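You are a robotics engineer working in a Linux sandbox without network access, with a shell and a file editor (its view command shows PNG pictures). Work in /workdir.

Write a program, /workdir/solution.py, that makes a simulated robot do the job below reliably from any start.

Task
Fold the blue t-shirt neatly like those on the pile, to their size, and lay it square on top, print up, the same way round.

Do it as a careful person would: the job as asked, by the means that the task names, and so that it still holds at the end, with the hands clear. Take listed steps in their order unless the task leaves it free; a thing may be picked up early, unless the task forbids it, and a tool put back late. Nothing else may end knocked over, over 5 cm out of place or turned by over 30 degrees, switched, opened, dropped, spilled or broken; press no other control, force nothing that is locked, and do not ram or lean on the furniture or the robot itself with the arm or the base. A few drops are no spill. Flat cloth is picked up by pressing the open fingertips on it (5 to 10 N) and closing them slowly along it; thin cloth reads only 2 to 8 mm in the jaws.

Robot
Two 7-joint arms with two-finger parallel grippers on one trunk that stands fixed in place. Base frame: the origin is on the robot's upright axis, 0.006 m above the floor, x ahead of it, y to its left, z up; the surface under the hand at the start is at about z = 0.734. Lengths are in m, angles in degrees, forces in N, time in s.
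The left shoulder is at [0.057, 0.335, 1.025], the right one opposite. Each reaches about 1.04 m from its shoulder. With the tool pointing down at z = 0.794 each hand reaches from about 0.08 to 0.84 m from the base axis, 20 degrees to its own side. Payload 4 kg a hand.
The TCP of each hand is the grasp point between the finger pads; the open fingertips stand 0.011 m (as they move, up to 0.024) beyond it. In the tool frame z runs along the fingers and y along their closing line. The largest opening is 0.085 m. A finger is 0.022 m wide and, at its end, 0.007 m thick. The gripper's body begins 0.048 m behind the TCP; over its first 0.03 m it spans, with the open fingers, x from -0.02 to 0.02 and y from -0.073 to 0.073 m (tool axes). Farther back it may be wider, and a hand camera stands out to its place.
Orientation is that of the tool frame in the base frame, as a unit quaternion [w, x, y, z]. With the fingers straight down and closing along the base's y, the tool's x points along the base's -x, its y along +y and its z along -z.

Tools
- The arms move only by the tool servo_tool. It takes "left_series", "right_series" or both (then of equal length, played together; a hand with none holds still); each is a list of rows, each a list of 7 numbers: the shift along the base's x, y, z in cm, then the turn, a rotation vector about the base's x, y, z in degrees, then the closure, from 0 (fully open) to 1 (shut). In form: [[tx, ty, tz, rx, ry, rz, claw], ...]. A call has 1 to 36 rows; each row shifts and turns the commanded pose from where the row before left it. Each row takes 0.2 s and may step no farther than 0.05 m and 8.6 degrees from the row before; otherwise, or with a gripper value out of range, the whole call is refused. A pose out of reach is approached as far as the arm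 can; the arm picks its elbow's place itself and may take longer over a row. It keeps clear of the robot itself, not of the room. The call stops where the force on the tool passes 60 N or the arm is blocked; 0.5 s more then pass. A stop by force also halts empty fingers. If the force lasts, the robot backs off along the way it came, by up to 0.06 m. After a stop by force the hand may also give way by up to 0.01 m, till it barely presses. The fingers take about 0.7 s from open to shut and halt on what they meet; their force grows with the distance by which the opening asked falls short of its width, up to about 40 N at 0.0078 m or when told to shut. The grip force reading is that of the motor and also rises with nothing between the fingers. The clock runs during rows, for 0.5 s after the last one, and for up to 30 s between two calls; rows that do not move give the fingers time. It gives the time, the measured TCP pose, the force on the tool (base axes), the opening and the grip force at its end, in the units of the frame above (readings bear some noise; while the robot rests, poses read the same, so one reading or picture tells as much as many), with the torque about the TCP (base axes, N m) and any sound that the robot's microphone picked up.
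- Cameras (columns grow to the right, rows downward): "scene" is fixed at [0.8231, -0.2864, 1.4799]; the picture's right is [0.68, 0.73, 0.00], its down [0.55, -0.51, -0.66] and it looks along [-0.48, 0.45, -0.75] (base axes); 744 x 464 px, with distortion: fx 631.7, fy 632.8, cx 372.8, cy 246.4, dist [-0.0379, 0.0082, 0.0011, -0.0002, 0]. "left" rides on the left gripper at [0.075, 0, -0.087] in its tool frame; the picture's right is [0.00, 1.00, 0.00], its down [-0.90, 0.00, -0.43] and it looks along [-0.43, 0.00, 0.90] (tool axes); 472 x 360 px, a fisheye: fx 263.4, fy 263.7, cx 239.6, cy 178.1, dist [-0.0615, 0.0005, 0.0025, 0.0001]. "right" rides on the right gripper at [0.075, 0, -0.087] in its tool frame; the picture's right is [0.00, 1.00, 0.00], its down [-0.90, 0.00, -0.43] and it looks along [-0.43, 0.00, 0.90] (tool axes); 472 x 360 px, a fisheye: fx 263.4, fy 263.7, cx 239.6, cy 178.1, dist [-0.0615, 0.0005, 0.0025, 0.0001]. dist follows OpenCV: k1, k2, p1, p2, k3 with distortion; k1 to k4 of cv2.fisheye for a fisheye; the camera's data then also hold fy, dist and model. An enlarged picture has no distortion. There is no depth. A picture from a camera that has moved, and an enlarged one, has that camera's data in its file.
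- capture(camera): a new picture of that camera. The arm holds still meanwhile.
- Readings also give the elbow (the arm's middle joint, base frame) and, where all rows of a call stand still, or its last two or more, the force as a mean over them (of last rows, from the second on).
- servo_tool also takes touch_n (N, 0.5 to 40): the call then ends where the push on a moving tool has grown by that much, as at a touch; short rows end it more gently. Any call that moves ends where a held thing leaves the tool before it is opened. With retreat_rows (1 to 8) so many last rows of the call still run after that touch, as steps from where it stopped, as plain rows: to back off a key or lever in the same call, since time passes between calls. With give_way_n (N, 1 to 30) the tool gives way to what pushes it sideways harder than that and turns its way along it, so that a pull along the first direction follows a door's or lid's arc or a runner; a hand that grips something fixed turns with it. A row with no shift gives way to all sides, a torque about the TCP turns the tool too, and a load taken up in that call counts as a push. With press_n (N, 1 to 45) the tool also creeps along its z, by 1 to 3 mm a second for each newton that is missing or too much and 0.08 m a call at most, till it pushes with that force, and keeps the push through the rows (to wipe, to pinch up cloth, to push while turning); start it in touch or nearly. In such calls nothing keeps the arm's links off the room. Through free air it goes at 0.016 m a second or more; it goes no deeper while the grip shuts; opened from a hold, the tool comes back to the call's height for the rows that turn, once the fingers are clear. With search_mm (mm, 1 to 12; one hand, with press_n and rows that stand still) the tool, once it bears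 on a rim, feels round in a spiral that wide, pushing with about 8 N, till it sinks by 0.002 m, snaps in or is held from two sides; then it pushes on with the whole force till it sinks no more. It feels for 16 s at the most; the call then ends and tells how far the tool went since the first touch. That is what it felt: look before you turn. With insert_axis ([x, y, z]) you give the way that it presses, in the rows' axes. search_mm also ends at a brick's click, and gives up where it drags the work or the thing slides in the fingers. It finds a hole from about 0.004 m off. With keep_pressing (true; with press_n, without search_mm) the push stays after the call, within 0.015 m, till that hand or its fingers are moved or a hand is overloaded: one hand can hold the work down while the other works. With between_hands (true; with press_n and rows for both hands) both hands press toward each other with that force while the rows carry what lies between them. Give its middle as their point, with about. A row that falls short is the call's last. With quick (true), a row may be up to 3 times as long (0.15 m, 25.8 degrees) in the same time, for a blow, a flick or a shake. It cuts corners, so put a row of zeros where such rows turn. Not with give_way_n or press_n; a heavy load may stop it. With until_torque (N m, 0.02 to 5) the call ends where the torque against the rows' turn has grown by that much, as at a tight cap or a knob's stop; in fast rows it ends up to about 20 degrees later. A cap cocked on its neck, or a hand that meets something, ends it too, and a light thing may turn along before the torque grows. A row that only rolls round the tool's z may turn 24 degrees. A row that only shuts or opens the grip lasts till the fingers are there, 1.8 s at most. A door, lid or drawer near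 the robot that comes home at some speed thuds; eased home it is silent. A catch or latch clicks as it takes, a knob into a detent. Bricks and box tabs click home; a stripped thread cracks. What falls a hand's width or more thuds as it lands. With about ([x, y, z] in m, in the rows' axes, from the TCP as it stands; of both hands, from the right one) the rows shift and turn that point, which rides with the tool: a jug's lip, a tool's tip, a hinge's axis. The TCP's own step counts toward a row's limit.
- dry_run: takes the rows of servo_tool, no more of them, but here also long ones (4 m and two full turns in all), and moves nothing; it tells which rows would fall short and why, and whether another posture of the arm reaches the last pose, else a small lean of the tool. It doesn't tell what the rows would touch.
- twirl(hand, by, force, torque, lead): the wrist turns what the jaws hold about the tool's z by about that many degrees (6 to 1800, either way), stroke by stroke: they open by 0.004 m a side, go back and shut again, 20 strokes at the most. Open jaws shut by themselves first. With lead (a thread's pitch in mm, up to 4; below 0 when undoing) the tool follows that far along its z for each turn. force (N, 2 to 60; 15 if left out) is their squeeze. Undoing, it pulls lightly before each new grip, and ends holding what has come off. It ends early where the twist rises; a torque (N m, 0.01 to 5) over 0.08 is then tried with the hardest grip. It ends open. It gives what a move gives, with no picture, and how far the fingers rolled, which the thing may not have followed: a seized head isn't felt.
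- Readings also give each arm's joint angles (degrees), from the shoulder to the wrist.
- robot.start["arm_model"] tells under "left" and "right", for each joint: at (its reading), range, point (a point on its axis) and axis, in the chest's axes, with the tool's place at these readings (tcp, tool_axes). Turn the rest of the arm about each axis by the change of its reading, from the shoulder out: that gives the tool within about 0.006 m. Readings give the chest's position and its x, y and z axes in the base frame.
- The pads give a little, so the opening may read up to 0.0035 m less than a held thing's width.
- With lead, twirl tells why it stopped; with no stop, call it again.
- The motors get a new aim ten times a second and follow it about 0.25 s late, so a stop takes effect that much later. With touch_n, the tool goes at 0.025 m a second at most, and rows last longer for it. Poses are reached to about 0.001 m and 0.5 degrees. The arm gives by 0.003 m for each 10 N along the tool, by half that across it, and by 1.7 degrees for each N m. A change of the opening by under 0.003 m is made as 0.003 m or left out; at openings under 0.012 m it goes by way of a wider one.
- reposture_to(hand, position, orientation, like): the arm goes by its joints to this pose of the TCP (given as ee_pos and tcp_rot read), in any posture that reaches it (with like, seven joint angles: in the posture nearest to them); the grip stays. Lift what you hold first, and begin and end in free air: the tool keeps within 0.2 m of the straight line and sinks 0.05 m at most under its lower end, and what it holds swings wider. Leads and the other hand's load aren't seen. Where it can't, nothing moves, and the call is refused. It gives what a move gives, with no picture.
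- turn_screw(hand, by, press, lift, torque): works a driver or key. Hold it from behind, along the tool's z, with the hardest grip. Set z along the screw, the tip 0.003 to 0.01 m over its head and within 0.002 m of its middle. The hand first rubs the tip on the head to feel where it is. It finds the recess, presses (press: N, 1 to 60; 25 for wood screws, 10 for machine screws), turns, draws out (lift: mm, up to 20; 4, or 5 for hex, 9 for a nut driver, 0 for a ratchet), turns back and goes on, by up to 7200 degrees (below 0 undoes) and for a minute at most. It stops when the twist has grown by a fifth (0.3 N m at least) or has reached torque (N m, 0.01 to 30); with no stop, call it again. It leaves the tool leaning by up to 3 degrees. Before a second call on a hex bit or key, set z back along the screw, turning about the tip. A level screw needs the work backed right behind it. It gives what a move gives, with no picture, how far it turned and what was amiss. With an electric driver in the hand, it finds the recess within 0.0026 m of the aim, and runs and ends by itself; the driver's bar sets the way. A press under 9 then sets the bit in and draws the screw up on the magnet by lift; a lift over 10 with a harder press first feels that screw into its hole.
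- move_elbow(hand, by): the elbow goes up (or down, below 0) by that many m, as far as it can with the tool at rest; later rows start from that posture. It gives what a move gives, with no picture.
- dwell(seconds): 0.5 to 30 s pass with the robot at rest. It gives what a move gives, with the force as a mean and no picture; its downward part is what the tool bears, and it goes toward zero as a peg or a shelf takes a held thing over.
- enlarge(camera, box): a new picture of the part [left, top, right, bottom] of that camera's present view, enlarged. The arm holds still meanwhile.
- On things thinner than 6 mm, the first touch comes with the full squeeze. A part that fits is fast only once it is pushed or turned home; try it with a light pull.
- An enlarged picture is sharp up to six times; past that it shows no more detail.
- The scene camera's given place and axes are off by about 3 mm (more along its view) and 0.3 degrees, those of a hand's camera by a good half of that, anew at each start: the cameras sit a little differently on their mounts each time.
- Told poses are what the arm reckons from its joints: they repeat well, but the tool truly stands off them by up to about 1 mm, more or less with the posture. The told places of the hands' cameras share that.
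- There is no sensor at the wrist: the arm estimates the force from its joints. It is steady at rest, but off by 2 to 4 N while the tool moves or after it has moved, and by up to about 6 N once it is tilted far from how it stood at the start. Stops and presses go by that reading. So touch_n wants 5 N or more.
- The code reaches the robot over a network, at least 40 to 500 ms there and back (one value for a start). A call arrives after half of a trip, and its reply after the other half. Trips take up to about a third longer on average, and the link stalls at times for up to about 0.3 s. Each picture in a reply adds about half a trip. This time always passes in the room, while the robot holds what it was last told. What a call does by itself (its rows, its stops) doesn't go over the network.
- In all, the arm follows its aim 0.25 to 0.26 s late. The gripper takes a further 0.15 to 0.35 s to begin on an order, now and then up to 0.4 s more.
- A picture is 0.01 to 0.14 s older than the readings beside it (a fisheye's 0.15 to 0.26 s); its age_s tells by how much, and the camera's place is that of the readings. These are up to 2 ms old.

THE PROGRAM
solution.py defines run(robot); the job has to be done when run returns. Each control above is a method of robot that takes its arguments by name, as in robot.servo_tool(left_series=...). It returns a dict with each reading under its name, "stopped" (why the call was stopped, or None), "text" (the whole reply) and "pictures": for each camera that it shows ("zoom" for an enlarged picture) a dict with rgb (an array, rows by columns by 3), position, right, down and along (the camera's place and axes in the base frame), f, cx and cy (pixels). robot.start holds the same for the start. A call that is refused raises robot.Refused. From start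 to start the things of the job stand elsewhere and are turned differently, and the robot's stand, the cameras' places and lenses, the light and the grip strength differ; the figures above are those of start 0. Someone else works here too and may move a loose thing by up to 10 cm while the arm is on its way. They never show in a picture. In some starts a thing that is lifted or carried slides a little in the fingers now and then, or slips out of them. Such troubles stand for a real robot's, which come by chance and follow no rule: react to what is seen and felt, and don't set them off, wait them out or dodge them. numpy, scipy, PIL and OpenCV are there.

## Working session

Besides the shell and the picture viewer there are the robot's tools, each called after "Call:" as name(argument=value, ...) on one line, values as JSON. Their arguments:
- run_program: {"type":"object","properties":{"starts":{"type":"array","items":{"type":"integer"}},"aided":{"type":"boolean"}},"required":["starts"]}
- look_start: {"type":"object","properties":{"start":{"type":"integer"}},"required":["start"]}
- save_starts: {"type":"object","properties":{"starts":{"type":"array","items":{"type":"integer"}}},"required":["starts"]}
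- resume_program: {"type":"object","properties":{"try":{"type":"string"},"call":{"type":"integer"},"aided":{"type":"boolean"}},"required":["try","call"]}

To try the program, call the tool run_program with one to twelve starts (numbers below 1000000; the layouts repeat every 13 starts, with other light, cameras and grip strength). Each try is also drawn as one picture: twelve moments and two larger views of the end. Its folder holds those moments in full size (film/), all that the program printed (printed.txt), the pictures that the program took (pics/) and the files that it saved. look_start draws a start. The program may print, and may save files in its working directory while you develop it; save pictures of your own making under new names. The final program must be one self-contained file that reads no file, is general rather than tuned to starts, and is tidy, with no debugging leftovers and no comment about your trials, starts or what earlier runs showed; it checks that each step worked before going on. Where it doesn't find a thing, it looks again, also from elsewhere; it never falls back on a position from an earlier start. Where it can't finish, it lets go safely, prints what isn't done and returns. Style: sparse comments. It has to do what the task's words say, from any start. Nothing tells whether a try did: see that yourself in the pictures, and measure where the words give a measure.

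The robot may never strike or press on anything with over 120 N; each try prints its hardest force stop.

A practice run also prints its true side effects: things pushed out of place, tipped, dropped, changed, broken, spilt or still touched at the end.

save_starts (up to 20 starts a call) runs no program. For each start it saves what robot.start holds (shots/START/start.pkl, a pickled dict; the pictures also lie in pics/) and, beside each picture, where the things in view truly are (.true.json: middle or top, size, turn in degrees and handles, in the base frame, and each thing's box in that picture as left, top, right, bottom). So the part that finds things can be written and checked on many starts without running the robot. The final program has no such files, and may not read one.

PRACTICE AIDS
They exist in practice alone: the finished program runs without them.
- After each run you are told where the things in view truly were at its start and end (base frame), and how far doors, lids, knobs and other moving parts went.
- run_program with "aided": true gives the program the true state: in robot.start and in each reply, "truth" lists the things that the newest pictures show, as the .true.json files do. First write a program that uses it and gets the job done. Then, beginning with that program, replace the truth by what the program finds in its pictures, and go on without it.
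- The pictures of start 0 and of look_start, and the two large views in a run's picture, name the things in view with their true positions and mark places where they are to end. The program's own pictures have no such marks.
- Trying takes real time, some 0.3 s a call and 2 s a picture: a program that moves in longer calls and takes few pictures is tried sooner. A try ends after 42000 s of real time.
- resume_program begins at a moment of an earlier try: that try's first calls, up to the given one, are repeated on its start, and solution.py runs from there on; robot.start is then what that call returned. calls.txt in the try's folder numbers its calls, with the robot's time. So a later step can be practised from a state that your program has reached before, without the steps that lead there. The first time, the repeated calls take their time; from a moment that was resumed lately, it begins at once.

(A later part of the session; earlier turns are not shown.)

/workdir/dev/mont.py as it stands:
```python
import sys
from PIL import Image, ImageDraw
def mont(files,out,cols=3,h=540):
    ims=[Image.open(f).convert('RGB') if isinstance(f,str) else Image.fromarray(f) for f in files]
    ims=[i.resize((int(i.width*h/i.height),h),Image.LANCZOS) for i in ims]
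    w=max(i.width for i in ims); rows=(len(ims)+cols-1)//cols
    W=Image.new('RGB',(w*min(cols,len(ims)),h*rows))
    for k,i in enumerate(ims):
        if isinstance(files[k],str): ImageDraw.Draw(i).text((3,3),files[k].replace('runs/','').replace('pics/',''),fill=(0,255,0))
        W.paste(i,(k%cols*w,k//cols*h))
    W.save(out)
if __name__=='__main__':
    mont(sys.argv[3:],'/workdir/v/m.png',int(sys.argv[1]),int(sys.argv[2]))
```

View /workdir/v/m.png

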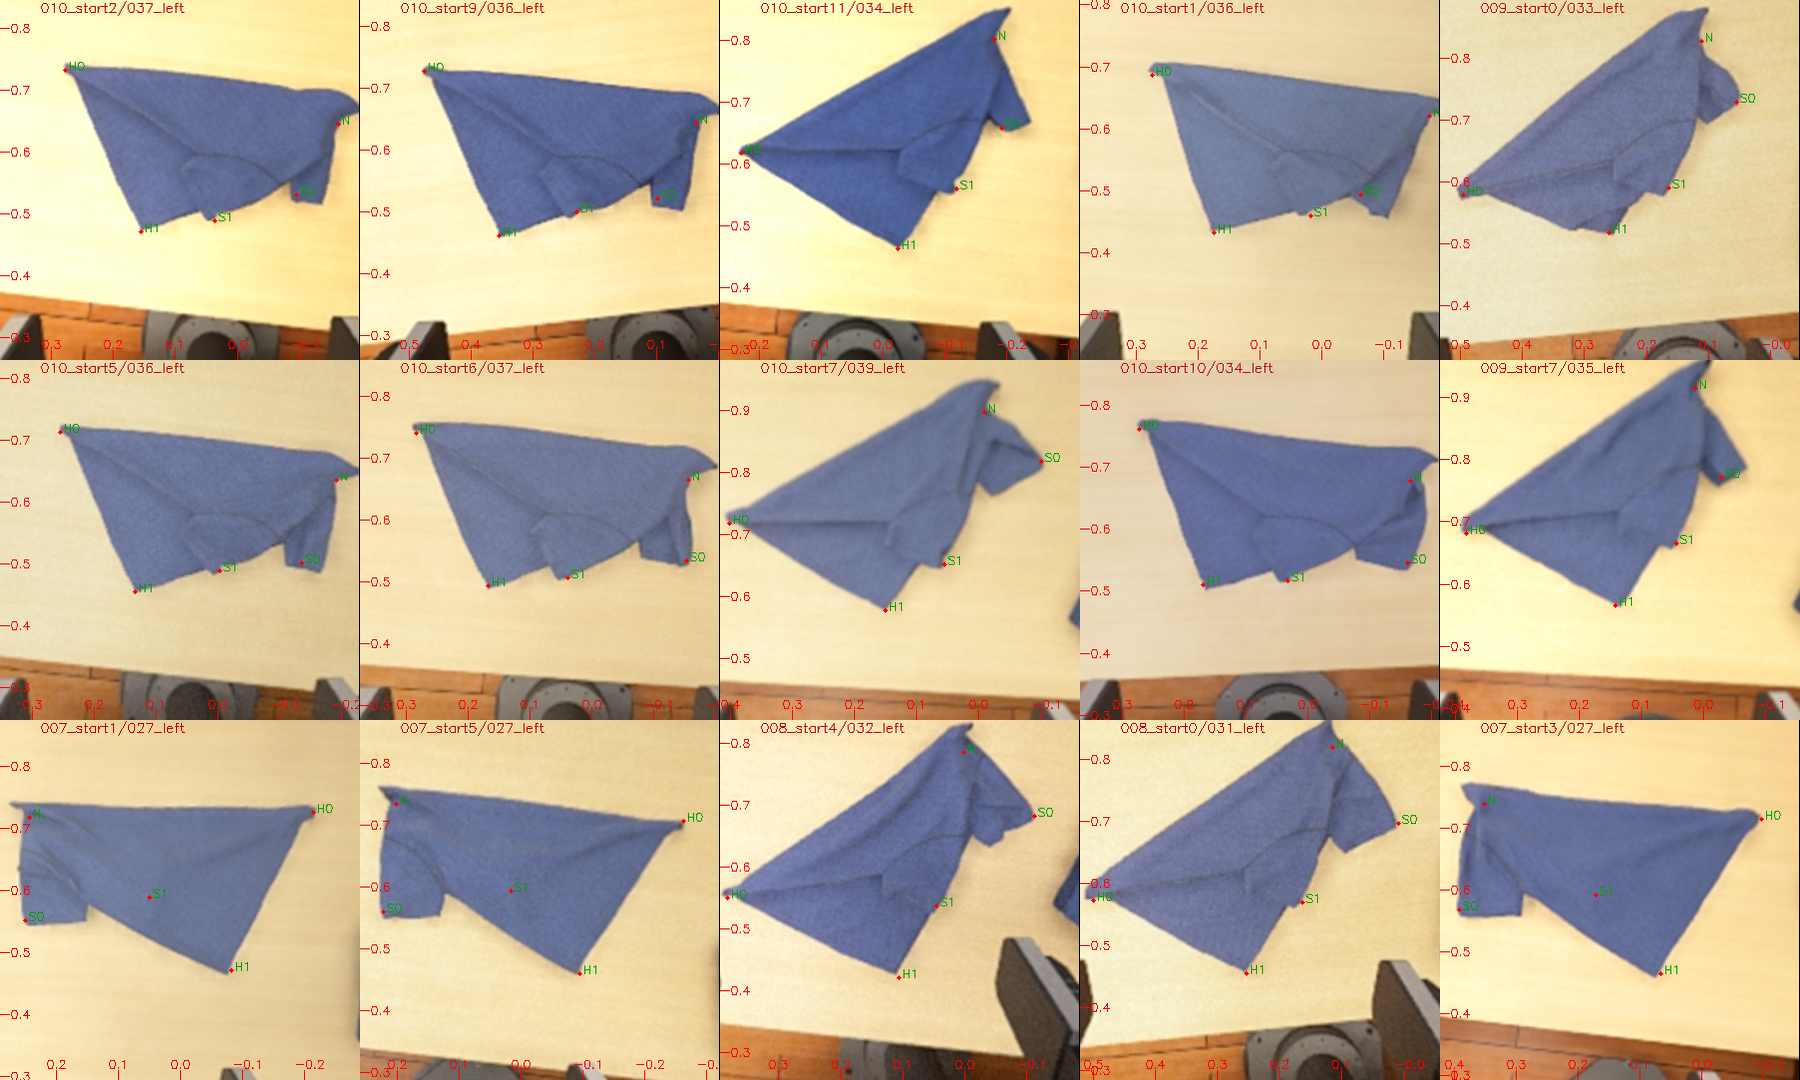

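```bash
cd /workdir && diff runs/008_start4/solution.py runs/009_start4/solution.py; echo ------; sed -n '/^def experiment/,/^def run/p' runs/007_start4/solution.py;  sed -n '/def spread/,/self.park/p' runs/007_start4/solution.py; python3 dev/mont.py 4 300 $(ls runs/008_start{0,4,5,8}/caps/*scene.png | awk -F/ '!s[$2]++') $(ls runs/009_start{0,4,5,8}/caps/*scene.png | awk -F/ '!s[$2]++') $(ls runs/010_start{0,4,5,8}/caps/*scene.png | awk -F/ '!s[$2]++')
```

```text
474c474
<         return 0.0015 < self.state[hand + "_gripper_width"] < 0.035
---
>         return 0.0007 < self.state[hand + "_gripper_width"] < 0.035
553c553,554
<         self.rest["left"][:2] = 0.55, max(self.bench.origin[1], 0.1)
---
>         self.rest["left"][:2] = 0.49, max(self.bench.origin[1], 0.08)
>         self.rest["left"][4] = 33 + heading([0.63, self.bench.origin[0] - 0.78])
568c569
<     def draw_out(self, xy, out, centre, twist=1):
---
>     def draw_out(self, xy, out, centre):
575c576
<         turn = wrap(bench.angle + (-90 if twist else 90) - heading(out)) * np.clip(np.arange(len(points)) / 2 - 0.5, 0, 1)
---
>         turn = wrap(bench.angle - 90 - heading(out)) * np.clip(np.arange(len(points)) / 2 - 0.5, 0, 1)
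640c641
<     job.draw_out(rim[i]-0.016*out,out,centre,n%4!=3)
---
>     job.draw_out(rim[i]-0.016*out,out,centre)
644c645
<     if hasattr(robot,'fake'): g=bench.world([[-0.1,0.21],[-0.03,-0.24]])
---
>     if 'fake' in vars(robot): g=bench.world([[-0.1,0.21],[-0.03,-0.24]])
649c650
<     if hasattr(robot,'fake'): g=D.world([[0,0.23],[-0.235,0.085]])
---
>     if 'fake' in vars(robot): g=D.world([[0,0.23],[-0.235,0.085]])
658c659
<             if hasattr(robot,'fake'): F=Frame(job.bench.world([0.215,0]),job.bench.angle+180+0.25*heading(job.bench.origin))
---
>             if 'fake' in vars(robot): F=Frame(job.bench.world([0.215,0]),job.bench.angle+180+0.25*heading(job.bench.origin))
660c661
<         if hasattr(robot,'fake'): L=np.array([[0,.15],[0,-.15],[.32,.235],[.32,-.235]])
---
>         if 'fake' in vars(robot): L=np.array([[0,.15],[0,-.15],[.32,.235],[.32,-.235]])
------
def experiment(job,n,robot):
    global SHAKE,WIGGLE,STRETCH
    SHAKE=n%2; WIGGLE=[0,0.0006,0.0012][n%3]
    job.survey(); print(job.rig.z,job.bench.origin)
    job.draw_out()


def run(robot):
```

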